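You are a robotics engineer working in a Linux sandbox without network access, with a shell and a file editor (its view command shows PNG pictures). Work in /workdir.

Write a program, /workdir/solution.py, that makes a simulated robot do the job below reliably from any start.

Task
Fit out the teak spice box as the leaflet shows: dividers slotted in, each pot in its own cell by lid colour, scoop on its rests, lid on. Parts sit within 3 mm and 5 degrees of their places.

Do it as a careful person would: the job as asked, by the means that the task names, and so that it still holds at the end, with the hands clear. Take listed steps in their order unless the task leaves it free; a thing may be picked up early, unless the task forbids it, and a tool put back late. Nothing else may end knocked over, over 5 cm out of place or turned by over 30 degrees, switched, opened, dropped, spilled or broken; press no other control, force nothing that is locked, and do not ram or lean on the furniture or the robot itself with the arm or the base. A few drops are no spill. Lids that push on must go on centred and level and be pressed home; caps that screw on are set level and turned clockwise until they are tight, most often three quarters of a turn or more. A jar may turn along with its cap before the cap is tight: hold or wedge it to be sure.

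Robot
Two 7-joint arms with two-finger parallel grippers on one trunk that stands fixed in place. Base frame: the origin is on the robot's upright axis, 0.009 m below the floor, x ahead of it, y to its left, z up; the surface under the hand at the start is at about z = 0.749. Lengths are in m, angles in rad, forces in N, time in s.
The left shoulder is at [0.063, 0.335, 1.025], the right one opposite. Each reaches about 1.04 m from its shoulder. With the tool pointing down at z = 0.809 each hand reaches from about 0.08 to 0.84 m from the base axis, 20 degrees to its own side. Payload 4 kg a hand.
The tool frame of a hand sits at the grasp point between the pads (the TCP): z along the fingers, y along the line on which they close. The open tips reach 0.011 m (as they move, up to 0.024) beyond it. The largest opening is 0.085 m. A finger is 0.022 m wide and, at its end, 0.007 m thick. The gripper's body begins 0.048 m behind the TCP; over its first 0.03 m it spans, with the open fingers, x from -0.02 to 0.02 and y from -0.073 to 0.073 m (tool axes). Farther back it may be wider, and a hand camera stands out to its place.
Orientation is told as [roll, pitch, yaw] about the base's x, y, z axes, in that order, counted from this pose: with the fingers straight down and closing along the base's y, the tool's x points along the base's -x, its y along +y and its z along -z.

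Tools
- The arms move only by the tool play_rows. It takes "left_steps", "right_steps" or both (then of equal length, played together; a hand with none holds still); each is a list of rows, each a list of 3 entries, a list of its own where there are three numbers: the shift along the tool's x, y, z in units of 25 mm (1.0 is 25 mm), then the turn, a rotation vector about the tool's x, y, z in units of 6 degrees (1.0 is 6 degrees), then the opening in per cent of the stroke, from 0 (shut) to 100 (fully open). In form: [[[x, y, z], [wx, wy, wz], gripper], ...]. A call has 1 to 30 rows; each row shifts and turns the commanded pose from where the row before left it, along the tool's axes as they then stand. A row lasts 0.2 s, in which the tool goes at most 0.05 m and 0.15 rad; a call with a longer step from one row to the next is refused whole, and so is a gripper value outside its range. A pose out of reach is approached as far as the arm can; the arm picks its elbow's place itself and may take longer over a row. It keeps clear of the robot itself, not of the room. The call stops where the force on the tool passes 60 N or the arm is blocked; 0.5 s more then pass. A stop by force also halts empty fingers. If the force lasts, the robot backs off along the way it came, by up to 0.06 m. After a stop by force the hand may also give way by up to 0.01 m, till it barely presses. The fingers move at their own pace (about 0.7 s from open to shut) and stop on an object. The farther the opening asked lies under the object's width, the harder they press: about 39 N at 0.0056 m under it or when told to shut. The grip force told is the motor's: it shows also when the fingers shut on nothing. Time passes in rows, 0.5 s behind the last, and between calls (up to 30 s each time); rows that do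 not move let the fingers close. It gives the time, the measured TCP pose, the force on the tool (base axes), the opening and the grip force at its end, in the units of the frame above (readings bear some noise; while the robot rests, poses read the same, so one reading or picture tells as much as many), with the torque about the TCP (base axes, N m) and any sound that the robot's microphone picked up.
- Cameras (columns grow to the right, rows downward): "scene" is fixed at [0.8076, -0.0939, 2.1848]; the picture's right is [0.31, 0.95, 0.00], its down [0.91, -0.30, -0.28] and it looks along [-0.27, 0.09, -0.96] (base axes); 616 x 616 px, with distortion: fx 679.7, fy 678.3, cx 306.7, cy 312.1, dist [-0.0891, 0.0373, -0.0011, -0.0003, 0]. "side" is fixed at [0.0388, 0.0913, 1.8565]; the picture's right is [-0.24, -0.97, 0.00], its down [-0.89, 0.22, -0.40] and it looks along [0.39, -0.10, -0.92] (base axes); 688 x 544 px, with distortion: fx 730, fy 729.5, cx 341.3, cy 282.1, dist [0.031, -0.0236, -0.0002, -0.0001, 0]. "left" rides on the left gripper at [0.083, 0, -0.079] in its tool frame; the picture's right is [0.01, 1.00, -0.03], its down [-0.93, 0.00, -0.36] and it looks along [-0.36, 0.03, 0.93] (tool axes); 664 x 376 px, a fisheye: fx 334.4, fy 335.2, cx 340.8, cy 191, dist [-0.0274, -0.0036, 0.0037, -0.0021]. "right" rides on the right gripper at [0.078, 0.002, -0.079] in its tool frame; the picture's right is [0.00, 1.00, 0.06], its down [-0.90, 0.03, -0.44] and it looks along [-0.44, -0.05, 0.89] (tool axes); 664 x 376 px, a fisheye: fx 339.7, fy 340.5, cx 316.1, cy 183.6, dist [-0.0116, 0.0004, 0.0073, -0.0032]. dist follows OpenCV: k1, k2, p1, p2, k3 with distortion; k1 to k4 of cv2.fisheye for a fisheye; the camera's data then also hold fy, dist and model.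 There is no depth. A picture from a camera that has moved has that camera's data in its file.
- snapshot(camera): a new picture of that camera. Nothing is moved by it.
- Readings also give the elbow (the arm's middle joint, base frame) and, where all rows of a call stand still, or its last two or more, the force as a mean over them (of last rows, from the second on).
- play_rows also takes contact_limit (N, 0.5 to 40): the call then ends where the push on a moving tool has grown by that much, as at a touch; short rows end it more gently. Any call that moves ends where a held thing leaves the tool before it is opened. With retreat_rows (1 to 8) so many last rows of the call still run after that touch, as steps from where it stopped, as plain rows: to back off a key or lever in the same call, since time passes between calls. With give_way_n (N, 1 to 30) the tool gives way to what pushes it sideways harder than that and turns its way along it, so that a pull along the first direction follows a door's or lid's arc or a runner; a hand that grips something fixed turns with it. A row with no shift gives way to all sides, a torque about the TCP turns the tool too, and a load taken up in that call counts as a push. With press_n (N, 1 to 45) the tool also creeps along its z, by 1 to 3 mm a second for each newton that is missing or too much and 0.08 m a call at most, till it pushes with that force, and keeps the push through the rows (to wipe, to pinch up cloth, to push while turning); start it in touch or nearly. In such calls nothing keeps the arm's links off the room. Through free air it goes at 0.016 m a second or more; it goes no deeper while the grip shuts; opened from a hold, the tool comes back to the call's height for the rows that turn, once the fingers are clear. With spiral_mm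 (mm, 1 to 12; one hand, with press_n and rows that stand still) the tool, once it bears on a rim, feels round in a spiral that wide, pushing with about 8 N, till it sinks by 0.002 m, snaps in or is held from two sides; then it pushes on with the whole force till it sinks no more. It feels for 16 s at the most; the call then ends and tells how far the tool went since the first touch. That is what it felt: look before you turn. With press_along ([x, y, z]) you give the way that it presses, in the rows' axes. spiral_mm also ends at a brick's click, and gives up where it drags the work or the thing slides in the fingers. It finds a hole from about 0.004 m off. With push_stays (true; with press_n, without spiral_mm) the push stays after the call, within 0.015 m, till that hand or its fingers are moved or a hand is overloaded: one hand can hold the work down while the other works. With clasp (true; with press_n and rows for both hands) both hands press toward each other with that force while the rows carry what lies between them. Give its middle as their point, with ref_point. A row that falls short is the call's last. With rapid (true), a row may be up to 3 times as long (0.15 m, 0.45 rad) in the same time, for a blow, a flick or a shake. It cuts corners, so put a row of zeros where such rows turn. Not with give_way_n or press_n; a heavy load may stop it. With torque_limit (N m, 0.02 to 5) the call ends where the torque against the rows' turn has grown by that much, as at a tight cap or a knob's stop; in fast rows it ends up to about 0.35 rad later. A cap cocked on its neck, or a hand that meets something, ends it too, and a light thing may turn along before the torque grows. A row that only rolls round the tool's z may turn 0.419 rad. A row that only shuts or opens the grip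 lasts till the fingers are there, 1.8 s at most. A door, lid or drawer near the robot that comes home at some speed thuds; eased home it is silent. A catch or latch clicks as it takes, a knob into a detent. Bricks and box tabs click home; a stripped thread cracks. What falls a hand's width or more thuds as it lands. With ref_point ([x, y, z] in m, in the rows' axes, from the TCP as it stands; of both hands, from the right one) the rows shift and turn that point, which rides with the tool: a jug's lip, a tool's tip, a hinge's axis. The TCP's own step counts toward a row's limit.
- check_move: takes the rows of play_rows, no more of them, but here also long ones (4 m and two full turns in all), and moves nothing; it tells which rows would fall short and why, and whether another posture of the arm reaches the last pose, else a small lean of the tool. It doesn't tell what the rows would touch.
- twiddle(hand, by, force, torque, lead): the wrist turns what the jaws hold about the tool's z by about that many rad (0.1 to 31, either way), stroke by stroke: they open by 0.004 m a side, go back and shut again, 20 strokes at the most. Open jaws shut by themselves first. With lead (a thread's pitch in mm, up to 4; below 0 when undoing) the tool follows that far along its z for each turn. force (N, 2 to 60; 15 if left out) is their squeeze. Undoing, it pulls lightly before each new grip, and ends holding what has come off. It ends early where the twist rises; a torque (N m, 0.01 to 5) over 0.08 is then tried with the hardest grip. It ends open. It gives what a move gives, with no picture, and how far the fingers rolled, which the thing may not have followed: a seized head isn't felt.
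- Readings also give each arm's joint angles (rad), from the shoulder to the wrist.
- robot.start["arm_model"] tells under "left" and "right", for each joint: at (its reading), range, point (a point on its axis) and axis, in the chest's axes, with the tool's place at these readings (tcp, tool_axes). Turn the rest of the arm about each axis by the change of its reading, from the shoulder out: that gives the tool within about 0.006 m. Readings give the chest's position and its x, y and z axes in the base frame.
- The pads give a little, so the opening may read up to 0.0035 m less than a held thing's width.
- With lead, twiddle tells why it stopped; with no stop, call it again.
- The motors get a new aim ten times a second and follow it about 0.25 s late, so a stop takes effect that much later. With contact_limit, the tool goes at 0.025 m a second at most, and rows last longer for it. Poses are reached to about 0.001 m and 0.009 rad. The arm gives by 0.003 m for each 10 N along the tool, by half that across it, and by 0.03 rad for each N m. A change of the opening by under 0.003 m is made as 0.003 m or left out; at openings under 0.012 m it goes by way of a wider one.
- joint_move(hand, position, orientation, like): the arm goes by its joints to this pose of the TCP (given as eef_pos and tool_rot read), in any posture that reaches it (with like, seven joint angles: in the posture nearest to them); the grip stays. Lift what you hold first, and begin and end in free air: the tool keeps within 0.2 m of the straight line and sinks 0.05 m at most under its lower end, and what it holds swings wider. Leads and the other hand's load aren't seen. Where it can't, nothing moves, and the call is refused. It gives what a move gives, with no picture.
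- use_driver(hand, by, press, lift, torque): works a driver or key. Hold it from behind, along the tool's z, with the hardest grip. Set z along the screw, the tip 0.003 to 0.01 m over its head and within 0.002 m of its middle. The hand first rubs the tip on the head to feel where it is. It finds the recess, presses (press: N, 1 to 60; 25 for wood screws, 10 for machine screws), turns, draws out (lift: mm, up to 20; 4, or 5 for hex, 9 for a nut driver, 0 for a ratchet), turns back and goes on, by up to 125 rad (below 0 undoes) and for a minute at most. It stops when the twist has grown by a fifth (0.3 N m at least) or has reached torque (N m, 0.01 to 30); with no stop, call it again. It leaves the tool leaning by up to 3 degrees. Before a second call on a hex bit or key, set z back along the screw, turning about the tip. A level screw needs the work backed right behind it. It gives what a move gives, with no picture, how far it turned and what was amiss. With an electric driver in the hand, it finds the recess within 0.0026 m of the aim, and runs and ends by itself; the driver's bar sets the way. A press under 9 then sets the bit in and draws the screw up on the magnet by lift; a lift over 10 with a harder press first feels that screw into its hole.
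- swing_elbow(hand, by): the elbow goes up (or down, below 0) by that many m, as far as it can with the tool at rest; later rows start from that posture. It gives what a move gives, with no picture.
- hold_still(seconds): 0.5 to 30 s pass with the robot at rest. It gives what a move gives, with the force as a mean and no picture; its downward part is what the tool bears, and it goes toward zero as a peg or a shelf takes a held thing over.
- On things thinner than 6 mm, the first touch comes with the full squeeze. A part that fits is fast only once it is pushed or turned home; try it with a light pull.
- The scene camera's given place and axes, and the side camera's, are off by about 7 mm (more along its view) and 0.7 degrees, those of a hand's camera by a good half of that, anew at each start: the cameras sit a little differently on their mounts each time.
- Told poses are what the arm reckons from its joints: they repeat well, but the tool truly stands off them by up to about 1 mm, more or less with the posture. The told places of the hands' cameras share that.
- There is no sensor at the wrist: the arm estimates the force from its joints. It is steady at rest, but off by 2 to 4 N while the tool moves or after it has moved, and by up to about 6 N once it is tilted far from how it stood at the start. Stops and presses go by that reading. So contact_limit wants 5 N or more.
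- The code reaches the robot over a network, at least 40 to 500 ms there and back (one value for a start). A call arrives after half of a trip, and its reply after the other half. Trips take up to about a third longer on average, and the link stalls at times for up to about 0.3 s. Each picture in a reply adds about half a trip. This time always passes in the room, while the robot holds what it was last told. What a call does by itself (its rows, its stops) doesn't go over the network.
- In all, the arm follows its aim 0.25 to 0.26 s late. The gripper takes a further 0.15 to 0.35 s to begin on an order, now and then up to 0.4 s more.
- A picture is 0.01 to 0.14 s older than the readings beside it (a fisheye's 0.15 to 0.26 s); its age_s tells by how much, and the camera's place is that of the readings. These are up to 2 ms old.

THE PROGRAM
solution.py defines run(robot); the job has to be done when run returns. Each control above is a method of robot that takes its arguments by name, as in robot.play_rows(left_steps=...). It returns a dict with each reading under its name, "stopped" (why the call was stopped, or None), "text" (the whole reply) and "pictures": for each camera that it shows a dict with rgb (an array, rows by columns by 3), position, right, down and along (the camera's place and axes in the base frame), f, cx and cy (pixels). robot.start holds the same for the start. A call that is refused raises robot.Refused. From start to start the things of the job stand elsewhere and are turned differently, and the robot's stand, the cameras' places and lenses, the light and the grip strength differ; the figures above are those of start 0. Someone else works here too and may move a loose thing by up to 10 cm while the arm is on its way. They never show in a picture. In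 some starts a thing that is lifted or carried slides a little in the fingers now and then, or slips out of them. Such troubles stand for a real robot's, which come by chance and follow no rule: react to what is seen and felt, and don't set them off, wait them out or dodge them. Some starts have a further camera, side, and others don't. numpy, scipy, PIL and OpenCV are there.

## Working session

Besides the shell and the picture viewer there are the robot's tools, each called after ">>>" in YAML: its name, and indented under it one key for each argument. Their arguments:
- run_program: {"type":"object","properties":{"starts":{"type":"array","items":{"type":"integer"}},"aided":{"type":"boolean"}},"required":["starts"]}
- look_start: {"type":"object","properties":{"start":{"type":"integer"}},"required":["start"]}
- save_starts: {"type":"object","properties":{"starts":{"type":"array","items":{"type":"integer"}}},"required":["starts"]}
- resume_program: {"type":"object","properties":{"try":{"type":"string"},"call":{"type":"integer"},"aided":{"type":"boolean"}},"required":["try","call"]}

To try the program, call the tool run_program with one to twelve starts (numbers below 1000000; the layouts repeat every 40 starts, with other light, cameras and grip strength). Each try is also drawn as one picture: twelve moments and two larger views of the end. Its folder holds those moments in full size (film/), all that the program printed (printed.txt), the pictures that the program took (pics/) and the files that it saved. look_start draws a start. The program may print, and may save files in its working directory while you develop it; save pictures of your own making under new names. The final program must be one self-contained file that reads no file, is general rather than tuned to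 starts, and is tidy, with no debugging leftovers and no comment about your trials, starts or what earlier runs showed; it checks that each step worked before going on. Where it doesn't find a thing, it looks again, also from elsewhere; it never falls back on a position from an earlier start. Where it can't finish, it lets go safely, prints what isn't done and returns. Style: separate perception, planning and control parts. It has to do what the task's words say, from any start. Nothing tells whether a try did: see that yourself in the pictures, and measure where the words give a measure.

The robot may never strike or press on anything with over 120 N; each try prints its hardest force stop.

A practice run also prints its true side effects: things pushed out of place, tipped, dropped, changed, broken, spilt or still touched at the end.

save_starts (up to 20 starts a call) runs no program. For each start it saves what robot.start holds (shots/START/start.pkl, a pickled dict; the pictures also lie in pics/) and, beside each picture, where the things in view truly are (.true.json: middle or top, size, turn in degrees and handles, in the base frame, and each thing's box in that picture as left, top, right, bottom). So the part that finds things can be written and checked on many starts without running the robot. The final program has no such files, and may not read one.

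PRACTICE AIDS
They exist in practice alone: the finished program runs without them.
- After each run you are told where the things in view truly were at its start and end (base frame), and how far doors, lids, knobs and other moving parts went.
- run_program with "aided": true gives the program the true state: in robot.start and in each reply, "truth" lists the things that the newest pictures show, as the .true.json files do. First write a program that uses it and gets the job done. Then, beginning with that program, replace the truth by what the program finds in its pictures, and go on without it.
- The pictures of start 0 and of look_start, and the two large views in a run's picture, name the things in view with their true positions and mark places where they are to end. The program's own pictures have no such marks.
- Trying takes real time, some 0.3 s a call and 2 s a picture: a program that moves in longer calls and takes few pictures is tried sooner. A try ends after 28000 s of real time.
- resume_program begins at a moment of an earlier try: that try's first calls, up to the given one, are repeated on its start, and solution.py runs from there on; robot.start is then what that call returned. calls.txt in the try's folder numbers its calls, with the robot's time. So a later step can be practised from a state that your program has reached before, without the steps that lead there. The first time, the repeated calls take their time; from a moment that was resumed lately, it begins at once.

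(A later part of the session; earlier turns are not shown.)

```bash
cd /workdir && cat src/e_scene.py; cat devtail.py exp_tail.py; cat mk.sh ed.py
```

```text
# ======================================================================================
# Perception: the things on the table
# ======================================================================================

TABLE_GUESS = 0.742
SURE = {BOX: 0.48, POT: 0.48, SHORT: 0.6, LONG: 0.6, SCOOP: 0.48, LID: 0.5, LEAFLET: 0.65}     # least support


@dataclass
class Rests:
    """Ways in which a part may lie: any of the heights over the table (mm) with any of the rolls and pitches."""
    heights: tuple
    rolls: tuple = (0,)
    pitches: tuple = (0,)

    def poses(self, part, table):
        for height, roll, pitch in itertools.product(self.heights, self.rolls, self.pitches):
            laid = replace(part, frame=turned(pitch * DEG * EX) @ turned(roll * DEG * EY))
            yield replace(part, frame=raised(laid.frame, table + height * MM - laid.lowest()))


@dataclass
class Search:
    """How a shape is sought."""
    rests: list
    turns: np.ndarray       # about the upright, in degrees
    play: tuple             # what is left to the fit: shift (mm), turn and tilt (degrees)
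    tries: int              # how many guesses are fitted
    least: float            # the merit that a find needs
    sides: tuple = (0,)     # rolls that look alike from afar


LAID_OUT = {
    POT: Search([Rests([10])], np.zeros(1), ((2, 2, 3), 4, 6), 4, 0.56),
    SCOOP: Search([Rests([6, 13])], np.arange(0, 360, 2), ((2, 5, 2), 1, (2, 10)), 6, 0.5),
    LID: Search([Rests([8])], np.arange(-45, 45, 3), (2.5, 1, 0.8), 4, 0.52),
    **dict.fromkeys(DIVIDERS, Search([Rests([8])], np.arange(-45, 45, 1.2), ((2, 5, 2), 1, (1, 2)), 4, 0.62))}
FALLEN = {
    POT: Search([Rests((1, 10, 20, 30, 41, 53, 66), (0, 25, 48, 70, 90, 110, 132, 155, 180))],
                np.arange(0, 360, 10), ((2.5, 2.5, 4), 5, 8), 44, 0.56, (0, 180)),
    SCOOP: Search([Rests(range(-2, 76, 8), (0,), range(-24, 25, 8))],
                  np.arange(0, 360, 4), ((2, 5, 3), 2, (3, 10)), 19, 0.52),
    LID: Search([Rests((0, 8, 18, 29, 40), (-5, 0, 5), range(-15, 16, 5))],
                np.arange(-45, 45, 2.5), ((3, 3, 4), 1, 2), 12, 0.55),
    **dict.fromkeys(DIVIDERS, Search(
        [Rests((0, 8, 16, 28, 40), range(0, 180, 30)), Rests((2, 10, 22, 40), (0, 90), (-9, -4, 4, 9)),
         Rests((2, 10), (60, 90, 120), (-19, -14, 14, 19)), Rests((22, 50, 64), (90,))],
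        np.arange(-90, 90, 2.5), ((2.5, 6, 4), 1.2, (2, 10)), 30, 0.6, (0, 180)))}
APART = {POT: 0.025, LID: 0.05, SCOOP: (0.008, 0.03), SHORT: (0.005, 0.06), LONG: (0.005, 0.06)}


def resting_play(thing, shift, turn, tilt):
    """The freedom of a thing that lies on something, in level axes through its middle or a standing pot's top."""
    pivot = thing.core()[-1] if thing.shape is POT and is_standing(thing) else thing.middle
    level = pose(pivot, rotation(heading(np.cross(thing.frame[:3, 1], EZ)) * EZ))
    return Play([thing], shift, (*np.broadcast_to(tilt, 2), turn), pivot=inverse(thing.frame) @ level)


def is_standing(part):
    return lean(part.frame) < 25 * DEG


def find_box(views, centre, half):
    """The box as the best of the views shows it, its size still rough; or None."""
    found = []
    for view in views:
        chart = Chart([view], centre, half, 3 * MM)
        guesses = [next(chart.sweep(Thing(BOX, pose(TABLE_GUESS * EZ), scale), np.arange(-36, 37, 3) * DEG, 1, 0.03))
                   for scale in np.arange(0.82, 1.08, 0.035)]
        score, box = max(guesses, key=lambda guess: guess[0])
        if fit([box], [view], [Play([box], (4, 4, 2), (0, 0, 1.5), 0.02)]).support(box) > SURE[BOX]:
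            found.append((score, box))
    return max(found, key=lambda guess: guess[0])[1] if found else None


def calibrate(box, views):
    """Fits the box and its size together with how each camera really sits. Gives the cameras' corrections, or None."""
    mounts = {camera: Play([view for view in views if view.camera == camera], (4, 4, 15), 0.5)
              for camera in sorted({view.camera for view in views})}
    plays = [Play([box], 15, (0.02, 0.02, 3), 0.05), *mounts.values()]
    for view in views:
        told = view.frame
        fit([box], [view], [Play([view], (7, 7, 12), 0.5)], reach=round(8 / length(view.eye - box.middle)))
        plays.append(Play([view], 0.3, 0.05))
        plays[-1].used[:6] = difference(inverse(told) @ view.frame, pose()) / plays[-1].spread[:6]
    for _ in range(2):
        match = fit([box], views, plays, reach=3)
    strays = [length(play.used) for play in plays[1 + len(mounts):]]
    if min(match.support(box, view) for view in views) < 0.8 * SURE[BOX] or max(strays) > 8:
        return None
    return {camera: nudged(pose(), play.used * play.spread) for camera, play in mounts.items()}


def name_colours(colours):
    """Gives each colour a lid colour of its own. Also tells how far the worst one is off."""
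    colours, known = np.array(colours), np.array(list(LID_COLOURS.values()), float)
    if len(colours) > 8:
        colours = (colours - colours.mean(0)) / colours.std(0) * known.std(0) + known.mean(0)
    gaps = colours[:, None] - known
    costs = length(gaps - 0.6 * gaps.mean(-1, keepdims=True))
    rows, columns = linear_sum_assignment(costs ** 2)
    return [list(LID_COLOURS)[column] for column in columns], costs[rows, columns].max()


def colour_at(points, views, others=Solids()):
    """The colour that the views mostly show at the points, or None. The brighter views may hold glare and count less."""
    seen = [(view, view.sees(points, others)) for view in views if len(points)]
    enough = max([6] + [mask.sum() for _, mask in seen]) / 2
    found = [np.median(view.colours(view.pixels(points[mask])), 0) for view, mask in seen if mask.sum() > enough]
    return np.mean(sorted(found, key=min)[:(len(found) + 1) // 2], 0) if found else None


def is_another(pot, colour):
    """Whether the colour seen on its lid shows that this is not the pot it was taken for."""
    return colour is not None and is_standing(pot) and shade_gap(colour, pot.colour) > 55


def spread_out(things, distance):
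    """The things, less those within the distance of an earlier one."""
    kept = []
    for thing in things:
        if all(length((thing.middle - other.middle)[:2]) > distance for other in kept):
            kept.append(thing)
    return kept


class Scene:
    """What is known of the box, the leaflet and the parts."""

    def __init__(self, box):
        self.box, self.leaflet, self.parts, self.places = box, None, [], []
        self.left_edge = box.middle[1] + 0.67
        self.lost = []          # pots that were known and are missing now
        self.homes = []         # the parts as they were laid out
        self.bumps = Solids()   # where the fingers met something unknown

    @property
    def table(self):
        return self.box.frame[2, 3]

    def others(self, thing=None):
        return [other for other in (self.box, self.leaflet, *self.parts) if other not in (None, thing)]

    def tall_things(self):
        """The leaflet, and the wall that runs along the table's left edge."""
        edge = max([self.left_edge] + [part.middle[1] + 0.024 for part in self.parts])
        wall = Solids([block((-2000, 2000), (0, 100), (0, 2000))]).placed(pose(edge * EY))
        return wall + solids_of(filter(None, [self.leaflet]))

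    def fixtures(self):
        """All that the fingers have to keep clear of besides the box and the parts."""
        holders = [SCOOP_HOLDERS.placed(home.frame, home.scale) for home in self.homes if home.shape is SCOOP]
        return sum(holders, self.tall_things() + self.bumps)

    def free_level(self):
        """A height that is clear of the filled box and of all parts."""
        tops = [part.solids().skin()[:, 2].max() + 0.006 for part in self.parts]
        return max(tops + [self.table + (FLOOR + POT_HEIGHT) * self.box.scale * MM + 0.012])

    def part_at(self, place):
        return next((part for part in self.parts if place.has(part, self.box)), None)

    def empty_places(self):
        return [place for place in self.places if not self.part_at(place)]

    def loose(self):
        seated = [self.part_at(place) for place in self.places]
        return [part for part in self.parts if part not in seated]

    def of_shape(self, shape):
        return [part for part in self.parts if part.shape is shape]

    def missing(self):
        return {shape: count - len(self.of_shape(shape)) for shape, count in KIT.items()
                if count > len(self.of_shape(shape))}

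    def is_in_box(self, part):
        return bool((np.abs(carry(inverse(self.box.frame), part.middle)[:2]) < 0.122 * self.box.scale).all())

    def move_box(self, frame, held=None):
        """Takes the box to be at the frame, with all that lies in it."""
        for part in self.parts:
            if part is not held and self.is_in_box(part):
                part.frame = frame @ inverse(self.box.frame) @ part.frame
        self.box.frame = frame

    def box_with_dividers(self):
        """The box as one thing with the top edges of its dividers."""
        edges, solids = [BOX.edges], BOX.solids
        for place in (place for place in self.places if place.shape in DIVIDERS):
            frame = twins(pose(np.multiply(place.position, MM)), place.shape)[0]
            tops = place.shape.edges[place.shape.edges[:, 2] > (DIVIDER_HEIGHT - 1) * MM]
            edges.append(np.c_[carry(frame, tops[:, :3]), tops[:, 3:] @ frame[:3, :3].T])
            solids += place.shape.solids.placed(frame)
        return replace(self.box, shape=replace(BOX, edges=np.vstack(edges), solids=solids))

    def find_leaflet(self, views):
        chart = Chart(views, self.box.middle + 0.25 * EX, (0.3, 0.48), 3 * MM)
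        standing = Thing(LEAFLET, pose((self.table + 5 * MM) * EZ, rotation(-60 * DEG * EY)), 1.0)
        for _, leaflet in chart.sweep(standing, np.arange(-36, 37, 2) * DEG, 4, (0.015, 0.03)):
            if fit([leaflet], views, [Play([leaflet], 6, 2, 0.005)], reach=16).support(leaflet) > SURE[LEAFLET]:
                self.leaflet = leaflet
                return True
        return False

    def read_leaflet(self, view):
        """The lid colours of the filled box in the leaflet: rows from the back, each from the right; or None."""
        lids = [np.array([146.4, -74.0, 0]) + np.array([[-12.41, 1.86], [1.86, 13.92], [0, 0]]) @ cell
                for cell in itertools.product(range(3), range(4))]
        spots = [self.leaflet.points(lid + ring(1.5, 0, 8)[:, :3] / MM) for lid in lids]
        if not view.sees(np.vstack(spots)).all():
            return None
        names, worst = name_colours([colour_at(spot, [view]) for spot in spots])
        return names if worst < 50 else None

    def track(self, thing, views, shift=(2.5, 2.5, 0.5)):
        """Brings a resting thing's pose up to date. Tells whether it is there; None if the views don't show."""
        trial = replace(thing)
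        tilt = {POT: 1.5, SHORT: (0.3, 1.5), LONG: (0.3, 1.5), SCOOP: (1, 5), LID: 0.3, BOX: 0.02}[thing.shape]
        if thing.shape is POT:
            fit([trial], views, [resting_play(trial, shift, 1.0, 2.0)], self.others(thing), reach=16)
            if lean(trial.frame) < 2.5 * DEG:
                trial.frame, tilt = pose(trial.middle - POT_HEIGHT / 2 * trial.scale * MM * EZ), 0.05
        match = fit([trial], views, [resting_play(trial, shift, 1.0, tilt)], self.others(thing), reach=16)
        if len(match.found(trial)) < 12:
            return None
        colour = colour_at(trial.swatch(), views, solids_of(self.others(thing))) if thing.shape is POT else None
        if match.support(trial) < 0.9 * SURE[thing.shape] or is_another(thing, colour):
            return False
        if thing is self.box:
            self.move_box(trial.frame)
        thing.frame = trial.frame
        return True

    def seek_box(self, views, held=None):
        chart = Chart(views, self.box.middle, 0.34, 3 * MM)
        for _, box in chart.sweep(self.box, np.arange(-45, 46, 3) * DEG, 3, 0.03):
            before = self.box.frame
            if fit([box], views, [Play([box], (4, 4, 0.3), (0, 0, 1.5))]).support(box) > 0.6 * SURE[BOX]:
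                self.move_box(box.frame, held)
                if self.track(self.box, views, (2.5, 2.5, 0.2)):
                    return True
                self.move_box(before, held)
        return False

    def review(self, views, centre, radius):
        """Brings the box and the loose parts round the centre up to date. Tells whether the box was seen."""
        box_seen = self.track(self.box, views, (2.5, 2.5, 0.2))
        if box_seen is False:
            box_seen = self.seek_box(views)
        for part in self.loose():
            if length((part.middle - centre)[:2]) < radius and self.track(part, views) is False:
                self.lose(part)
        return bool(box_seen)

    def lose(self, part):
        self.parts.remove(part)
        if part.shape is POT:
            self.lost.append(part)

    def seek(self, shapes, chart, searches):
        """Adds the missing parts of the shapes that the chart shows."""
        for shape in filter(self.missing().get, shapes):
            for merit, part in self.finds(shape, chart, searches[shape]):
                if shape in self.missing() and merit > searches[shape].least and not self.clashes(part):
                    self._add(part, chart.views)

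    def leads(self, shape, chart):
        """What on the chart deserves a closer look for a missing part of the shape."""
        search = FALLEN[shape]
        likely = [part for merit, part in self.finds(shape, chart, search) if merit > search.least - 0.08]
        return spread_out(likely, 0.05)[:self.missing()[shape] + 1]

    def finds(self, shape, chart, search):
        """What on the chart may be a missing part of the shape, the likeliest first: a list of (merit, part)."""
        known, wanted, tried, found = solids_of(self.others()), self.missing()[shape], [], []
        for _, part in sorted(self._guesses(chart, shape, search), key=lambda guess: -guess[0]):
            alike = sum(length(part.middle - middle) < 20 * MM and abs(lean(part.frame) - angle) < 15 * DEG
                        for middle, angle in tried)
            if len(tried) < wanted + search.tries and alike < 3 and not self.clashes(part, known):
                tried.append((part.middle, lean(part.frame)))
                found += [self._examine(part.rolled(roll * DEG), chart.views, search, known) for roll in search.sides]
        found.sort(key=lambda item: -item[0])
        rolls = {POT: (0,), LID: (0,), SCOOP: range(0, 360, 24)}.get(shape, (0, 20, -20))
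        for (_, part), roll in itertools.product(found[:wanted + search.tries // 10], rolls):
            found.append(self._examine(part.rolled(roll * DEG), chart.views, search, known))
        return sorted(found, key=lambda item: -item[0])

    def _palette(self, shape):
        """The colours that a missing part of the shape may have, as far as they are known."""
        lost = [tuple(old.colour) for old in self.lost]
        return {LID: (), POT: tuple(lost) if len(lost) == self.missing().get(POT) else ()}.get(shape, (LIGHT_WOOD,))

    def _guesses(self, chart, shape, search):
        for rests in search.rests:
            for part in rests.poses(Thing(shape, pose(), self.box.scale), self.table):
                turns = [0] if shape is POT and math.sin(lean(part.frame)) < 0.1 else search.turns * DEG
                yield from chart.sweep(part, turns, KIT[shape] + 5, APART[shape], self._palette(shape))

    def _examine(self, part, views, search, known):
        """Fits a guess, and gives its support less what speaks against it."""
        match = fit([part], views, [resting_play(part, *search.play)], self.others(), 12)
        colour, palette = colour_at(part.swatch(), views, known), self._palette(part.shape)
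        strange = 0.0 if not palette else 0.6 if colour is None else 1 - likeness(colour, palette)
        expected = {SHORT: 160, LONG: 160, SCOOP: 60 * len(views)}.get(part.shape, 80)
        hidden = max(0.0, 1 - len(match.found(part)) / expected)
        sunk = part.lowest() < self.table - 3 * MM
        part.info = (round(match.support(part), 2), len(match.found(part)), round(float(strange), 1))
        return match.support(part) - 0.12 * strange - 0.4 * hidden - 0.2 * sunk + 0.02 * is_standing(part), part

    def clashes(self, part, known=None):
        known = known or solids_of(self.others())
        least = 12 * MM if part.shape is POT else 1.5 * MM
        return (known.near(part.middle, 0.15).distance(part.core()) < least).mean() > 0.35

    def _add(self, part, views):
        self.parts.append(part)
        if part.shape is not POT:
            return
        colour = colour_at(part.swatch(), views, solids_of(self.others()))
        part.colour = np.full(3, 128.0) if colour is None else colour
        if len(self.of_shape(POT) + self.lost) > KIT[POT]:
            old = min(self.lost, key=lambda old: 5 * shade_gap(part.colour, old.colour) + length(part.colour - old.colour))
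            self.lost.remove(old)
            if not is_another(replace(old, frame=part.frame), colour):
                part.colour = old.colour
        pots = self.of_shape(POT) + self.lost
        for pot, name in zip(pots, name_colours([pot.colour for pot in pots])[0]):
            pot.label = name


# ---- development only
import pickle, time, traceback
_run, _LOG, _OUT, _STATE = run, [], [], {"n": 0, "t": 0}
np.set_printoptions(precision=2, suppress=True, linewidth=200)
def note(*a): _OUT.append(f"[{_STATE['n']} {_STATE['t']:.0f}s] " + " ".join(str(x) for x in a))
_print = print
def print(*a): note("PRINT", *a); _print(f"[{_STATE['n']}]", *a)
def _d(a, b): return difference(a, b) / np.r_[[MM] * 3, [DEG] * 3]
class _Rec:
    def __init__(self, robot): self.robot, self.start, self.Refused = robot, robot.start, robot.Refused
    def __getattr__(self, name):
        def call(**kw):
            _STATE["n"] += 1
            try: r = getattr(self.robot, name)(**kw)
            except self.Refused as e:
                _LOG.append((name, kw, str(e))); note("REFUSED", name, e); raise
            c = dict(r); c["pictures"] = {k: {**p, "rgb": cv2.imencode(".png", np.asarray(p["rgb"]))[1]} for k, p in (r.get("pictures") or {}).items()} if not _STATE.get("replay") else {}
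            _LOG.append((name, kw, c)); _STATE["t"] = r.get("time_s", _STATE["t"])
            if r.get("stopped"): note("STOP", r["stopped"][:150], [(s, r[s + "_force"]) for s in ("left", "right") if s + "_steps" in kw])
            if "left_elbow" in r: _STATE["elbow"] = max(_STATE.get("elbow", (0, 0)), (r["left_elbow"][1] * (_STATE["n"] > 6), _STATE["n"]))
            for l in r.get("text", "").split("\n"):
                if any(w in l for w in ("leant", "out of reach", "sound", "heard", "thud")): note("TEXT", l[:150])
            return r
        return call
def _wrap(owner, name, after):
    f = getattr(owner, name) if not isinstance(owner, dict) else owner[name]
    def g(*a, **k):
        pre = after(*a, **k); next(pre); r = None
        try:
            r = f(*a, **k); return r
        finally:
            try: pre.send(r)
            except StopIteration: pass
    if isinstance(owner, dict): owner[name] = g
    else: setattr(owner, name, g)
_FITS = []
def _a(things, views, plays, others=(), reach=12):
    f0 = things[0].frame; m = yield
    _STATE["fit"] = f"{things[0].shape.kind} sup {m.support(things[0]):.2f} " + " ".join(f"{m.support(things[0], v):.2f}/{len(m.found(things[0], v))}" for v in views)
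    _FITS.append((_STATE["n"], replace(things[0]), views, [replace(o) for o in others], m.support(things[0]))) if _STATE.get("keep") else None
    if _STATE.get("loud"): note("   fit", _STATE["fit"], "moved", _d(things[0].frame, f0))
_wrap(globals(), "fit", _a)
def _a(box, views):
    r = yield
    note("calibrate", box.frame[:3, 3] / MM, round(heading(box.frame[:3, 0]) / DEG, 2), round(box.scale, 4), _STATE["fit"], r and {k: _d(v, pose()) for k, v in r.items()})
_wrap(globals(), "calibrate", _a)
def _a(colours):
    r = yield
    if len(colours) == 12: note("colours", *r[0], round(r[1]))
_wrap(globals(), "name_colours", _a)
def _a(self, views):
    r = yield
    note("leaflet", r, _STATE["fit"])
_wrap(Scene, "find_leaflet", _a)
def _a(self, thing, views, *a):
    f0 = thing.frame; r = yield
    note("track", thing.label, r, _STATE["fit"], "moved", _d(thing.frame, f0))
_wrap(Scene, "track", _a)
def _a(self, part, *a):
    r = yield
    part.merit = r[0]
_wrap(Scene, "_examine", _a)
def _desc(part): return f"{part.shape.kind} {getattr(part, 'merit', 0):.2f} {getattr(part, 'info', '')} {np.round(part.middle / MM, 1)} lean {lean(part.frame) / DEG:.1f} x {part.frame[:3, 0]} z {part.frame[:3, 2]}"
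def _a(self, part, views):
    yield
    note("add", _desc(part), part.label, part.colour)
_wrap(Scene, "_add", _a)
def _a(self, part):
    note("lose", part.shape.kind, part.label); yield
_wrap(Scene, "lose", _a)
def _a(self, *a):
    r = yield
    for part in r: note("lead", _desc(part))
_wrap(Scene, "leads", _a)
def _a(self, *a):
    r = yield
    note("seek_box", r, self.box.frame[:3, 3] / MM)
_wrap(Scene, "seek_box", _a)
def _a(self, centre, *a):
    note("survey", centre, "cpu", round(time.process_time())); yield
_wrap(Lookout, "survey", _a)
def _a(self, point, shape, *a):
    note("inspect", point, shape.kind); yield
_wrap(Lookout, "inspect", _a)
def _a(self, *a, **k):
    _STATE["loud"] = 1; yield
    _STATE["loud"] = 0
_wrap(Handling, "find_box", _a); _wrap(Handling, "find_in_hand", _a)
def _a(self):
    t = self.transfer
    def tell(st):
        yaw, slant = self.lookout.hands[st.side].reach.split(st.frame)
        return f"{st.side} cost {st.cost:.2f} gap {st.gap / MM} yaw {yaw / DEG:.0f} tilt {length(slant) / DEG:.0f} hold {st.hold.frame[:3, 3] / MM}"
    note(f"take cost {t.cost:.2f}:", tell(t.take), "->", tell(t.put), "" if t.meeting is None else f"MEETING {t.meeting[:3, 3]}")
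    yield
_wrap(Handling, "take", _a)
def _a(self, stance):
    yield
    note("  width", round(self.hand.width / MM, 1), "of", round(self.width / MM, 1), "err", _d(self.hand.frame, stance.frame), "force", self.hand.readings[self.hand.side + "_force"])
_wrap(Handling, "note_grasp", _a)
def _a(self, place):
    yield
    note("  inserted", _d(self.hand.frame, self.seat(place)), "force", self.hand.readings[self.hand.side + "_force"], "width", round(self.hand.width / MM, 1))
_wrap(Handling, "insert", _a)
def _a(self, *goals, **k):
    r = yield
    e = separation(self.frame, goals[-1])
    if not r and (e[0] > 0.0045 or e[1] > 0.02): note("  SHORT", self.side, _d(self.frame, goals[-1]), goals[-1][:3, 3], np.array(self.readings[self.side + "_joint angles"]))
_wrap(Hand, "move", _a)
def _a(self, place):
    note("=====", place.title); yield
    p = self.scene.part_at(place)
    note("  RESULT", place.title, p and _d(p.frame, nearest_twin(place.frame(self.scene.box), p)))
    if _STATE.get("until") == place.title and p or _STATE["n"] > _STATE.get("most", 1400): raise Mishap("dev stop")
_wrap(Job, "attempt", _a)
def run(robot):
    t0, c0 = time.time(), time.process_time()
    try: _run(_Rec(robot))
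    except Exception: print(traceback.format_exc()[-900:])
    if not _STATE.get("replay"):
        if "truth" in robot.start:
            for c in robot.start["pictures"]:
                if c in ("scene", "side"): _Rec(robot).snapshot(camera=c)
        print("real", round(time.time() - t0), "cpu", round(time.process_time() - c0), "elbow", _STATE.get("elbow"))
        pickle.dump((dict(robot.start), _LOG), open("log.pkl", "wb")); open("notes.txt", "w").write("\n".join(_OUT) + "\n")
def _run(robot):
    job = Job(robot); lo = job.lookout; lo.get_bearings(); sc = job.scene
    place = places(list(LID_COLOURS))[-2]; sc.places = [place]; lo.survey_mats(); part = sc.of_shape(SCOOP)[0]
    rel = lambda: _d(inverse(place.frame(sc.box)) @ part.frame, pose())
    h0 = part.frame; home = pose(h0[:3, 3], rotation(heading(np.cross(h0[:3, 1], EZ)) * EZ))
    for skew in np.random.default_rng(int(sc.box.scale * 1e4)).permutation([1.3, -1.7, 2.1, -2.5, 1.7, -2.1]):
        place.skew = skew * DEG
        t, goal = job.prepare(place); H = Handling(lo, t); H.take(); H.carry(t.put.frame); H.insert(place); a = rel(); hand = H.hand; down = hand.frame
        H.let_go(t.put.gap); sc.track(part, [lo.snap(h) for h in job.hands.values()], (1.5, 1.5, 1.0)); b = rel()
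        robot.hold_still(seconds=15); sc.track(part, [lo.snap(h) for h in job.hands.values()], (1.5, 1.5, 1.0)); c = rel()
        hand.move(raised(down, 0.01), step=0.01); hand.move(raised(down, -0.004), step=0.002, contact_limit=7); hand.move(raised(hand.frame, 0.0005)); hand.squeeze(H.width)
        H.in_hand = H.grasped = inverse(hand.frame) @ part.frame; w = hand.width
        hand.move(raised(hand.frame, 0.012), step=0.004)
        note(f"EXP skew {skew} held {a} free {b} later {c[4]:.1f} retake {w / MM:.1f} {hand.width / MM:.1f} depth {(tip_reach(H.width) - H.in_hand[2, 3]) / MM:.1f}")
        H.check_hold(); H.measure(0); goal = home @ inverse(H.in_hand); H.carry(goal); H.set_down(goal); H.let_go(0.008)
#!/bin/sh
cd /workdir; cat src/*.py devtail.py > solution.py
[ -n "$1" ] && echo "$1" >> solution.py
python -m py_compile solution.py && wc -l solution.py
import glob
def sub(part,*pairs):
    p=glob.glob(f'/workdir/src/{part}_*.py')[0] if len(part)==1 else '/workdir/'+part; s=open(p).read()
    for a,b in zip(pairs[::2],pairs[1::2]):
        if isinstance(a,tuple):
            assert s.count(a[0])==1,(part,a[0],s.count(a[0])); i=s.index(a[0]); j=s.index(a[1],i+1) if a[1] else len(s); s=s[:i]+b+s[j:]
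        else:
            assert s.count(a)==1,(part,a,s.count(a)); s=s.replace(a,b)
    open(p,'w').write(s)
```

```bash
cd /workdir && cat src/b_shapes.py src/f_reach.py
```

```text
# ======================================================================================
# Shapes of the parts (mm at scale 1; x away from the robot, y to its left, z up)
# ======================================================================================

PITCH = 62.0                    # from cell to cell
GRID_X = 16.45                  # middle of the cells
FLOOR, LEDGE, RIM = 10.9, 32.1, 43.0
TROUGH_X, SCOOP_AXIS_Z = -96.4, 44.2
POT_HEIGHT, POT_RADIUS, CAP_FOOT, CAP_RADIUS = 63.0, 26.0, 44.9, 20.25
DIVIDER_HEIGHT, DIVIDER_HALF = 30.0, 2.65
HANDLE_RADIUS, BOWL_RADIUS = 6.5, 11.15
LID_HEIGHT, KNOB_TOP, KNOB_RADIUS = 48.0, 73.5, 13.2
MAT = 7.8 * MM                  # thickness of the mats on which the parts wait
SIGNS = (1, -1)
ALONG_Y = turned(-90 * DEG * EX)


@dataclass(eq=False)
class Shape:
    kind: str
    solids: Solids
    edges: np.ndarray           # rows of (middle, half extent) of short pieces of edge
    core: np.ndarray            # a line of such pieces through its inside
    barrels: list = field(default_factory=list)     # (pose, radius, from, to, pieces) of round sides

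    def edges_from(self, eye):
        """The edges, with the outlines that the round sides show to this eye."""
        found = [self.edges]
        for frame, radius, low, high, pieces in self.barrels:
            local = carry(inverse(frame), eye) / MM
            spread = math.acos(min(1.0, radius / (length(local[:2]) + 1e-9)))
            for sign in SIGNS if spread > 0.5 else ():
                foot = rotation((heading(local) + sign * spread) * EZ)[:, 0] * radius
                found.append(line(carry(frame, foot + low * EZ), carry(frame, foot + high * EZ), pieces))
        return np.vstack(found)


def block(xs, ys, zs):
    low, high = np.array([xs, ys, zs], float).T * MM
    return pose((low + high) / 2), np.abs(high - low) / 2, False


def drum(radius, low, high, frame=np.eye(4)):
    return frame @ pose((low + high) / 2 * MM * EZ), np.array([radius, radius, (high - low) / 2]) * MM, True


def line(start, end, pieces):
    start, span = np.multiply(start, MM), np.subtract(end, start) * MM
    shares = (np.arange(pieces)[:, None] + 0.5) / pieces
    return np.c_[start + span * shares, np.tile(0.35 * span / pieces, (pieces, 1))]


def ring(radius, height, pieces):
    angles = np.arange(pieces) * 2 * math.pi / pieces
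    spokes = np.c_[np.cos(angles), np.sin(angles), 0 * angles] * radius
    return np.c_[spokes + height * EZ, np.cross(EZ, spokes) * 0.09] * MM


def rectangle(half_x, half_y, height, pieces):
    corners = [(half_x, half_y), (-half_x, half_y), (-half_x, -half_y), (half_x, -half_y)]
    return np.vstack([line((*corners[i - 1], height), (*corners[i], height), pieces) for i in range(4)])


def box_shape():
    side, back, wall, trough, front, groove = 121.35, 106.8, -73.9, -82.6, -110.2, 3.25
    solids = [block((-125.3, 125.3), (-140, 140), (0, FLOOR)), block((trough, wall), (-side, side), (0, RIM))]
    edges = [rectangle(125.3, 139.9, LEDGE, 8), rectangle(125.3, 139.9, 2.9, 8), rectangle(117.3, 131.9, LEDGE, 6)]
    for sign, inner in zip(SIGNS, (back, front)):
        solids += [block((inner, sign * 116), (-130.5, 130.5), (0, RIM)),
                   block((-116, 116), (sign * side, sign * 130.5), (0, RIM)),
                   block((inner, sign * 125.3), (-140, 140), (0, LEDGE)),
                   block((-125.3, 125.3), (sign * side, sign * 140), (0, LEDGE)),
                   block((front, trough), (sign * 26.7, sign * 33.3), (0, SCOOP_AXIS_Z - HANDLE_RADIUS))]
        solids += [block(xs, (sign * 26.7, sign * 33.3), (0, 45.2)) for xs in ((front, front + 6), (trough - 6, trough))]
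        edges += [line((x, sign * 40, RIM), (x, sign * 118, RIM), 4) for x in (front, trough)]
        edges += [line((front, sign * side, RIM), (trough, sign * side, RIM), 2)]
        for z in (RIM, FLOOR):
            edges += [line((x - 25, sign * side, z), (x + 25, sign * side, z), 3)
                      for x in GRID_X + PITCH * np.arange(-1, 2)]
            edges += [line((x, y - 25, z), (x, y + 25, z), 3)
                      for x in (back, wall) for y in sign * PITCH * np.array([0.5, 1.5])]
        lips = [(x, y + sign * groove) for x in (back, wall) for y in (-PITCH, 0, PITCH)]
        lips += [(GRID_X + x + sign * groove, y) for x in (-PITCH / 2, PITCH / 2) for y in (-side, side)]
        edges += [line((*lip, FLOOR + 4), (*lip, RIM - 5), 2) for lip in lips]
        edges += [line((x - 2.5, sign * y, 45.2), (x + 2.5, sign * y, 45.2), 1)
                  for x in (front + 3, trough - 3) for y in (26.7, 33.3)]
    return Shape("box", Solids(solids), np.vstack(edges), line((0, -130, 5), (0, 130, 5), 9))


def divider_shape(kind, half, notches, notched_edge):
    face, edges = DIVIDER_HALF, []
    for z in (0, DIVIDER_HEIGHT):
        cuts = sorted([-half, half] + [y + 4.5 * sign for y in notches for sign in SIGNS if z == notched_edge])
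        edges += [line((x, start, z), (x, end, z), round((end - start) / 14))
                  for x in (-face, face) for start, end in zip(cuts[::2], cuts[1::2])]
        edges += [line((-face, y, z), (face, y, z), 2 if abs(y) == half else 1) for y in cuts]
    for x, sign in itertools.product((-face, face), SIGNS):
        edges.append(line((x, sign * half, 3), (x, sign * half, DIVIDER_HEIGHT), 2))
        edges += [line((x, y + sign * 3.2, 15), (x, y + sign * 3.2, 3 + 0.8 * notched_edge), 2) for y in notches]
        edges += [line((x, y, 15), (x, y + sign * 2.5, 15), 1) for y in notches]
    solids = Solids([block((-face, face), (-half, half), (0, DIVIDER_HEIGHT))])
    return Shape(kind, solids, np.vstack(edges), line((0, -half, 15), (0, half, 15), 20))


def pot_shape():
    edges = [ring(19.5, POT_HEIGHT, 32), ring(CAP_RADIUS, CAP_FOOT, 24), ring(25.5, 35.4, 28), ring(25.3, 3.3, 24)]
    solids = Solids([drum(CAP_RADIUS, 35.3, POT_HEIGHT), drum(25.3, 2.5, 35.3)])
    barrels = [(pose(), CAP_RADIUS, CAP_FOOT, POT_HEIGHT, 4), (pose(), 25.4, 4, 34, 7)]
    return Shape("pot", solids, np.vstack(edges), line((0, 0, 0), (0, 0, POT_HEIGHT), 7), barrels)


def chain(points):
    return np.vstack([line(start, end, 1) for start, end in zip(points, points[1:])])


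def scoop_shape():
    """A round handle, and a round head with a hollow that opens at its top and its end."""
    def around(radius, angles, y):
        return chain(np.c_[radius * np.sin(angles * DEG), y + 0 * angles, radius * np.cos(angles * DEG)])

    lip, corner, span = -64.7, 55.5, np.linspace(-1, 1, 9)
    sweep = np.linspace(-1.5, 1.5, 13)
    edges = [around(11.3, np.linspace(corner, 360 - corner, 11), lip), around(3.7, np.linspace(0, 360, 7), 64.4),
             around(11.4, corner * np.sin(sweep), lip + 19.4 * np.cos(sweep) ** 0.75),
             chain(np.c_[9.2 * span, lip + 0 * span, 4.8 * span ** 2 + 3.5 * span ** 6 - 2])]
    solids = [drum(HANDLE_RADIUS, -45, 63, ALONG_Y), drum(10.8, -45.2, -43.2, ALONG_Y),
              block((-7.7, 7.7), (-64.5, -45), (-7.7, -2)), block((-3.5, 3.5), (-64.5, -45), (-10.5, -2))]
    solids += [block((sign * 8.5, sign * 10.5), (-64.5, -45), (-3.5, 3.5)) for sign in SIGNS]
    barrels = [(ALONG_Y, HANDLE_RADIUS, -36, 60, 12), (ALONG_Y, BOWL_RADIUS, -58, -44, 3)]
    return Shape("scoop", Solids(solids), np.vstack(edges), line((0, -65, 0), (0, 65, 0), 9), barrels)


def lid_shape():
    edges = [rectangle(x, y, z, 11) for x, y in ((126.0, 141.0), (118.95, 133.8)) for z in (0, LID_HEIGHT)]
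    solids = [block((-119, 119), (-12.7, 12.7), (45, 47.8)), drum(KNOB_RADIUS, 52, KNOB_TOP)]
    for sign in SIGNS:
        edges.append(line((-118, sign * 12.7, 47.8), (118, sign * 12.7, 47.8), 14))
        solids += [block((sign * 118.95, sign * 126), (-141, 141), (0, LID_HEIGHT)),
                   block((-126, 126), (sign * 133.8, sign * 141), (0, LID_HEIGHT))]
    return Shape("lid", Solids(solids), np.vstack(edges), line((-126, 0, 46), (126, 0, 46), 9))


def leaflet_shape():
    """The sheet, with x upward on it, and the outline of its drawing of the filled box."""
    sheet = [(0, 211, 0), (0, -211, 0), (300.5, -211, 0), (300.5, 211, 0)]
    drawing = [(158.8, -21.8, 0), (151.5, -86.1, 0), (98.2, -78.7, 0), (105.8, -14.4, 0)]
    edges = [line(corners[i - 1], corners[i], pieces) for corners, pieces in ((sheet, 12), (drawing, 4))
             for i in range(4)]
    solids = Solids([block((0, 300), (-211, 211), (-30, -1))])
    return Shape("leaflet", solids, np.vstack(edges), line((0, 0, 0), (300, 0, 0), 5))


BOX, POT, SCOOP, LID, LEAFLET = box_shape(), pot_shape(), scoop_shape(), lid_shape(), leaflet_shape()
SHORT = divider_shape("short divider", 93.6, (-PITCH / 2, PITCH / 2), DIVIDER_HEIGHT)
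LONG = divider_shape("long divider", 124.6, (-PITCH, 0, PITCH), 0)
DIVIDERS = (SHORT, LONG)
SCOOP_HOLDERS = Solids(block((-12, 12), (sign * 25, sign * 35), (-15, 2)) for sign in SIGNS)
KIT = {LID: 1, POT: 12, LONG: 2, SHORT: 3, SCOOP: 1}

LIGHT_WOOD = (195, 152, 98)     # dividers and scoop
LID_COLOURS = {"black": (68, 66, 66), "blue": (68, 108, 185), "brown": (132, 90, 64), "green": (65, 135, 68),
               "grey": (165, 163, 163), "orange": (235, 128, 42), "pink": (232, 158, 175), "purple": (120, 78, 152),
               "red": (205, 52, 48), "teal": (52, 145, 145), "white": (240, 238, 238), "yellow": (240, 210, 45)}


@dataclass(eq=False)
class Thing:
    shape: Shape
    frame: np.ndarray
    scale: float
    colour: np.ndarray = None
    label: str = ""

    @property
    def middle(self):
        return self.core().mean(0)

    def core(self):
        return carry(self.frame, self.shape.core[:, :3] * self.scale)

    def solids(self):
        return self.shape.solids.placed(self.frame, self.scale)

    def points(self, local_mm):
        return carry(self.frame, np.multiply(local_mm, MM * self.scale))

    def lowest(self):
        return self.solids().skin()[:, 2].min()

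    def swatch(self):
        """Points where the part's own colour shows from above: that of a pot's lid, or that of the wood."""
        if self.shape is POT:
            rings = [(13, 64), (17, 64)] if lean(self.frame) < 50 * DEG else [(21.2, 50), (21.2, 58)]
            points = self.points(np.vstack([ring(*size, 24) for size in rings])[:, :3] / MM)
            return points[~self.solids().hide(self.middle + 100 * EZ, points, 0.0)]
        columns = self.core()[1:-1, None] + np.arange(18)[:, None] * MM * EZ
        outside = self.solids().distance(columns).reshape(columns.shape[:2]) > 0
        return columns[np.arange(len(columns)), outside.argmax(1)]

    def rolled(self, angle):
        """A copy, turned about the y axis through its middle."""
        middle = pose(carry(inverse(self.frame), self.middle))
        return replace(self, frame=self.frame @ middle @ turned(angle * EY) @ inverse(middle))


def solids_of(things):
    return Solids(item for thing in things for item in thing.solids().items)


STROKE = 0.085
FINGERS_DOWN = np.diag([-1.0, 1.0, -1.0])


def tool_axes(angles):
    return Rotation.from_euler("xyz", angles).as_matrix() @ FINGERS_DOWN


def tip_reach(opening):
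    """How far the finger tips stand beyond the TCP; they swing on links."""
    return math.sqrt(0.0575 ** 2 - (opening / 2 - 0.0057) ** 2) - 0.033


def finger_solids(opening):
    inner, tip, solids = opening / 2 / MM, tip_reach(opening) / MM, []
    for sign in SIGNS:
        solids += [block((-11, 11), (sign * inner, sign * (inner + 7)), (tip - 38, tip)),
                   block((-9, 9), (sign * inner, sign * (inner + 12.5)), (tip - 38, tip - 10)),
                   block((-17, 17), (sign * inner, sign * (inner + 32)), (-48, tip - 38))]
    return Solids(solids)


WRIST_SOLIDS = Solids([block((-20, 20), (-73, 73), (-78, -48)), drum(45, -330, -78),
                       block((40, 105), (-25, 25), (-115, -65))])
OPEN_HAND = (WRIST_SOLIDS + finger_solids(STROKE)).skin()[::3]


# ======================================================================================
# Planning: reach and paths
# ======================================================================================

def pointing_down(yaw, pitch=0.0):
    return rotation(yaw * EZ) @ rotation(pitch * EY) @ FINGERS_DOWN


def gap_between(points, others):
    return length(points[:, None] - others).min()


class Reach:
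    """Where one arm works at ease, judged by its joint angles with the elbow up.

    A rack hangs on the wall beside the left shoulder, so that arm leans its elbow inward and stays behind a fence.
    """

    def __init__(self, start, side):
        model = start["arm_model"][side]
        self.sign, self.elbow_in = (1, 24 * DEG) if side == "left" else (-1, 0.0)
        self.points, self.axes = np.add(model["point"], start["chest position"]), unit(np.array(model["axis"]))
        self.angles = np.array(model["at"])
        self.tool = pose(np.add(model["tcp"], start["chest position"]), tool_axes(start[side + "_tool_rot"]))
        self.shoulder = self.points[1]
        self.upper, self.fore, self.hand = length(np.diff([*self.points[1::2], self.tool[:3, 3]], axis=0))
        self.limits = np.array(model["range"])[:, 1]
        self.nearest = length(self.upper * EX + self.fore * rotation(self.limits[3] * EZ)[:, 0]) + 0.012
        self.farthest = self.upper + self.fore - 0.012
        self.fence = np.array([0.55, self.shoulder[1] - 0.015])

    def fence_by(self, box):
        """Sets the fence's corner by the box, which tells where in the room the robot stands."""
        self.fence = np.array([box.middle[0] - 0.19, max(box.middle[1] + 0.385, self.fence[1])])

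    def overhang(self, point):
        if self.sign < 0:
            return -1.0
        return point[1] - self.fence[1] - np.clip(point[0] - self.fence[0], 0, 0.17)

    def wrist(self, frame):
        return frame[:3, 3] - self.hand * frame[:3, 2]

    def bearing(self, point):
        return heading(point - self.shoulder)

    def margin(self, frame):
        span = length(self.wrist(frame) - self.shoulder)
        return min(span - self.nearest, self.farthest - span)

    def _elbow_axes(self, frame):
        """Toward the wrist, and square to that upward and inward."""
        ahead = unit(self.wrist(frame) - self.shoulder)
        inward = unit(np.cross(ahead, EZ))
        return np.array([ahead, np.cross(inward, ahead), self.sign * inward])

    def _links(self, frame):
        """The upper arm and the forearm, with the elbow where it belongs."""
        axes = self._elbow_axes(frame)
        span = np.clip(length(self.wrist(frame) - self.shoulder), self.nearest, self.farthest)
        along = (span ** 2 + self.upper ** 2 - self.fore ** 2) / (2 * span)
        off = math.sqrt(self.upper ** 2 - along ** 2)
        upper = np.array([along, off * math.cos(self.elbow_in), off * math.sin(self.elbow_in)]) @ axes
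        return np.array([upper, span * axes[0] - upper])

    def skeleton(self, frame, elbow=None):
        """Points along the arm, the hand and its camera."""
        elbow = self.shoulder + self._links(frame)[0] if elbow is None else elbow
        corners = [self.shoulder, elbow, self.wrist(frame), *carry(frame, [(0, 0, -0.03), (0.08, 0, -0.09)])]
        return np.vstack([np.linspace(first, second, 8) for first, second in zip(corners, corners[1:])])

    def joints(self, frame):
        links = unit(self._links(frame))
        bend = swing(*links)
        upper, fore = (np.c_[np.cross(unit(bend), link), unit(bend), link] for link in links)
        first, last = (Rotation.from_matrix(turn).as_euler("ZYZ")
                       for turn in (upper, fore.T @ frame[:3, :3] * [-1, -1, 1]))
        return np.r_[first, length(bend), last] * [-self.sign, 1, self.sign, 1, self.sign, 1, self.sign]

    def spare(self, frame):
        """How far each joint stays from its end."""
        return self.limits - np.abs(self.joints(frame))

    def strain(self, frame):
        """0 at ease, about 1 close to a joint's end or in an awkward posture, infinite out of reach."""
        margin, wrist = self.margin(frame), self.wrist(frame)
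        overhang, crowding = self.overhang(wrist), 0.24 - length((wrist - self.shoulder * [1, -1, 1])[:2])
        if margin < 0 or overhang > 0.005 or crowding > 0:
            return math.inf
        joints = self.joints(frame)
        spare = self.limits - np.abs(joints)
        forward = joints[1] * math.cos(self.sign * joints[0] + self.bearing(wrist))
        troubles = [1 - margin / 0.04, 1.3 - spare[5] / 0.25, 1.3 - spare[6] / 0.55, 1.5 - joints[5] / 0.2,
                    1 - forward / 0.12, 0.5 + overhang / 0.03, 1 + crowding / 0.05]
        return (np.maximum(troubles, 0) ** 2).sum() if spare.min() > 0.03 else math.inf

    def _forward(self, angles):
        """The tool's frame at the joint angles, with the places and axes of the joints."""
        chain, points, axes = pose(), [], []
        for point, axis, change in zip(self.points, self.axes, angles - self.angles):
            points.append(carry(chain, point))
            axes.append(chain[:3, :3] @ axis)
            chain = chain @ pose(point) @ turned(axis * change) @ pose(-point)
        return chain @ self.tool, np.array(points), np.array(axes)

    def easy_stretch(self, angles, frames):
        """How many of the frames the arm follows, moving its joints the least, before its elbow has drifted off."""
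        for count, frame in enumerate(frames):
            for share in (0.4, 1.0, 1.0):
                tool, points, axes = self._forward(angles)
                jacobian = np.c_[np.cross(axes, tool[:3, 3] - points), axes].T
                angles = angles + share * np.linalg.lstsq(jacobian, difference(frame, tool), rcond=1e-3)[0]
            _, upward, inward = self._elbow_axes(frame) @ (points[3] - self.shoulder)
            drift = (math.atan2(inward, upward) - self.elbow_in) / DEG
            cramped = (self.limits - np.abs(angles)).min() < (0.05 if abs(drift) > 5 else 0.0)
            if abs(drift) > 32 or cramped or (drift < -5 and self.overhang(points[3]) > 0):
                return count
        return len(frames)

    def split(self, frame):
        """The tool's yaw, counted within the wrist's range, and its lean as a rotation vector in the yawed axes."""
        slant, bearing = swing(-EZ, frame[:3, 2]), self.bearing(self.wrist(frame))
        yaw = heading(-rotation(-slant) @ frame[:3, 0])
        return (yaw - bearing) % (-2 * math.pi) + bearing, rotation(-yaw * EZ) @ slant

    def drawn_in(self, frame, slack=0.005, over_fence=0.005):
        """The frame, shifted level until the wrist gets there and is behind the fence."""
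        frame = pose(-max(self.overhang(self.wrist(frame)) - over_fence, 0) * EY) @ frame
        wrist = self.wrist(frame) - self.shoulder
        span = np.clip(length(wrist), self.nearest - slack, self.farthest + slack)
        level = wrist * [1, 1, 0]
        return pose(unit(level) * math.sqrt(max(span ** 2 - wrist[2] ** 2, 1e-4)) - level) @ frame

    def path(self, start, goal, step):
        """Frames from start to goal, at most a step apart, that set off and arrive softly."""
        first, last = (np.hstack([frame[:3, 3], *self.split(frame)]) for frame in (start, goal))
        change = last - first
        if separation(start, goal)[1] < 0.6:
            change[3] = math.remainder(change[3], 2 * math.pi)
        even = max(length(change[:3]) / step, (abs(change[3]) + length(change[4:])) / 0.13, 1.0)
        count = math.ceil(even) + (4 if even > 2 else 2)
        speeds = np.minimum(np.minimum(np.arange(1, count + 1), np.arange(count, 0, -1)), 3)
        states = first + np.outer(np.cumsum(speeds) / speeds.sum(), change)
        frames = [pose(state[:3], rotation(state[3] * EZ) @ rotation(state[4:]) @ FINGERS_DOWN) for state in states]
        return [self.drawn_in(frame) for frame in frames[:-1]] + [self.drawn_in(goal, 0.011, 0.03)]

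    def clear_way(self, start, goal, skin, level, obstacles):
        """The two frames, raised so that between them the skin (points in the tool's frame) clears level and obstacles."""
        for least in level + np.arange(0, 0.26, 0.02):
            ends = [raised(frame, max(0.0, least - carry(frame, skin)[:, 2].min())) for frame in (start, goal)]
            swept = np.array([carry(frame, skin) for frame in [ends[0], *self.path(*ends, 0.03)]])
            rooms = obstacles.distance(swept).reshape(swept.shape[:2]).min(1)
            if swept[..., 2].min() > level - 0.004 and rooms.min() > 0.7 * min(rooms[0], rooms[-1], 0.04):
                break
        return ends

    def parked(self):
        """High above the table, out of the other arm's way."""
        axes = rotation(-55 * DEG * EY) @ pointing_down(-math.pi)
        return pose(self.shoulder + [0.41, -0.04, 0.46] + self.hand * axes[:, 2], axes)


def facing(mount, target, distance, axes):
    """The tool's frame, with these axes, whose camera looks at the target."""
    sight = mount[:3, :3] @ unit(np.array([0, -0.05, 1]))
    return pose(target - axes @ (mount[:3, 3] + distance * sight), axes)


def looking(reach, mount, target, distance, axes, obstacles):
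    """A frame that faces the target, swung about it and drawn back as far as reach and obstacles demand."""
    hinge, best = unit(np.cross(EZ, target - reach.shoulder)), (4.0, reach.parked())
    changes = itertools.product(range(-54, 55, 3), range(0, 37, 6), range(-60, 61, 30), (0, 0.08, 0.16))
    for out, inward, spin, back in sorted(changes, key=lambda change: length(np.multiply(change, (1, 1, 0.8, 400)))):
        turn = rotation((out * hinge + reach.sign * inward * EX) * DEG) @ rotation(spin * DEG * EZ)
        frame = facing(mount, target, distance + back, turn @ axes)
        strain = reach.strain(frame) + 0.8 * (reach.margin(frame) < 0.025)
        if strain < best[0] and obstacles.near(frame[:3, 3], 0.2).distance(carry(frame, OPEN_HAND)).min() > 0.025:
            best = (strain, frame)
        if best[0] < 0.8:
            break
    return best[1]


def watch_post(reach, mount, now, load, worker, worker_skeleton, obstacles):
    """A frame that faces the other hand's load from the side, as squarely to that hand's pads as there is room for."""
    options, target, screen = [], load.middle, WRIST_SOLIDS.placed(worker)
    for azimuth, pitch, distance in itertools.product(range(15, 166, 15), (-30, -18, -5, 8), (0.32, 0.39, 0.48)):
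        frame = facing(mount, target, distance, pointing_down((reach.sign * azimuth - 180) * DEG, pitch * DEG))
        eye = carry(frame, mount[:3, 3])
        sight = unit(target - eye)
        cost = 8 * distance - 2 * abs(sight @ worker[:3, 1]) - sight[2] + 3 * screen.hide(eye, load.core(), 0.01).mean()
        options += [(cost + abs(roll) / 120, facing(mount, target, distance, rotation(roll * DEG * sight) @ frame[:3, :3]))
                    for roll in range(-90, 91, 45)]
    best = (math.inf, reach.parked())
    for cost, frame in sorted(options, key=lambda option: option[0]):
        if cost >= best[0]:
            break
        troubles = [(0.25 - gap_between(reach.skeleton(frame), worker_skeleton)) / 0.035,
                    (0.46 - length(reach.wrist(frame) - reach.shoulder)) / 0.08]
        cost += 3 * reach.strain(frame) + (np.maximum(troubles, 0) ** 2).sum() + 0.4 * separation(frame, now)[1]
        if cost < best[0] and obstacles.near(frame[:3, 3], 0.2).distance(carry(frame, OPEN_HAND)).min() > 0.04:
            best = (cost, frame)
    return best[1]
```

```bash
cd /workdir && ls; ls runs 2>/dev/null | tail -30; for d in $(ls -d */01[89]_start*); do echo $d; grep EXP $d/notes.txt | cut -c1-220; done
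```

```text
__pycache__
ba.py
base.py
cal0.pkl
dev.py
devtail.py
dump.py
ed.py
ends.py
ex1.py
ex2.py
ex3.py
exp_tail.py
fake.py
geo.py
kin.py
leaf0.pkl
lib.py
m1.py
m2.py
m3.py
meas.py
mk.sh
mont.py
pics
pv.py
q.py
q2.py
refine.py
rp.py
runs
sc.py
sd.py
shots
slides.py
slips.py
solution.py
sr.py
src
src_v1
st.py
start0
sv.py
t1.py
t2.py
t3.py
t4.py
t5.py
t6.py
t7.py
t8.py
t9.py
tl.py
tp.py
v
012_start11
012_start12
012_start13
012_start14
012_start19
012_start21
012_start29
012_start37
012_start39
012_start6
012_start7
013_start7
014_start7
015_start0
016_start13
016_start17
016_start22
016_start3
016_start39
016_start8
017_start13
017_start14
017_start21
017_start39
017_start6
017_start7
018_start14
019_start12
019_start5
019_start9
runs/018_start14
runs/019_start12
[85 220s] EXP skew 1.3 held [ 0.08 -0.34  2.19 -0.26  2.12  1.09] free [ -0.2   -0.36  -0.59  -0.31 -10.7    0.07] later -12.1 retake 11.6 11.6 depth 1.2
[128 307s] EXP skew -2.5 held [ 0.5   0.26  2.83  0.41  0.26 -2.29] free [-0.02 -0.77  4.64  1.25  7.82  0.2 ] later 7.6 retake 12.0 11.6 depth 4.7
[171 394s] EXP skew 2.1 held [ 0.36  0.63  2.62 -0.4  -1.76  2.25] free [ -0.06  -0.37   5.14   0.84 -17.57  -0.32] later -17.5 retake 11.6 11.6 depth 8.1
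[214 480s] EXP skew 1.7 held [ 0.29  0.15  1.97 -0.3   0.34  1.33] free [-0.    0.06 -0.15 -0.8  17.04 -0.08] later 17.8 retake 11.6 11.6 depth 1.0
[257 569s] EXP skew -1.7 held [-0.03  0.37  1.89  0.23  0.34 -1.44] free [-0.07  0.34 -0.45 -0.79 11.84 -0.07] later 12.0 retake 12.0 11.6 depth 1.0
[300 656s] EXP skew -2.1 held [ 0.05 -0.4   2.41  0.01  0.5  -1.73] free [ 0.03 -0.54  0.01 -0.97  9.74  0.02] later 10.0 retake 12.0 11.6 depth 1.2
runs/019_start5
[82 210s] EXP skew -2.1 held [-0.08 -0.8   2.75  0.43  0.16 -1.77] free [-0.24 -0.61  0.13 -0.1  11.84  0.11] later 12.5 retake 12.5 12.0 depth -0.2
[125 310s] EXP skew 2.1 held [ 0.16 -1.03  3.96 -0.62 -0.18  1.96] free [-0.66 -0.52  1.14  0.08  8.75  0.31] later 9.3 retake 12.0 12.0 depth 0.1
[173 423s] EXP skew 1.3 held [-0.35 -0.4   0.9  -0.45 -0.07  0.75] free [ 0.06 -1.21 -0.59 -0.86 -8.94  0.02] later -10.6 retake 11.6 11.6 depth -2.2
[218 524s] EXP skew 1.7 held [ 0.19 -0.27  2.77  0.31 -0.37  1.15] free [-0.2  -0.39  0.33 -0.13 -3.75  0.21] later -3.4 retake 12.5 12.5 depth -1.6
[261 625s] EXP skew -2.5 held [ 0.45 -0.16  2.03  0.07 -0.1  -1.94] free [ 0.01  0.16 -0.17 -0.16 -8.12  0.13] later -8.5 retake 12.5 12.5 depth -2.0
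[304 726s] EXP skew -1.7 held [ 0.04 -0.43  5.31  0.06  0.28 -1.8 ] free [-0.16 -0.52  1.11  0.61 10.52  0.34] later 11.5 retake 12.0 12.0 depth -0.6
runs/019_start9
[82 204s] EXP skew -2.1 held [ 0.28  0.19  2.12  0.56 -0.49 -2.19] free [-0.1   0.16 -0.15 -0.81 16.62 -0.11] later 17.3 retake 11.6 11.6 depth 0.8
[125 291s] EXP skew 1.3 held [ 0.18 -0.18  1.35 -0.03 -0.7   0.93] free [  0.16  -0.28  -0.32  -0.86 -11.91   0.13] later -12.7 retake 11.6 11.6 depth 0.7
[168 376s] EXP skew -1.7 held [ 0.3   0.09  0.99  0.49 -1.59 -1.21] free [ 0.23  0.46 -0.34 -0.76  3.84 -0.01] later 4.2 retake 11.6 11.2 depth 0.8
```

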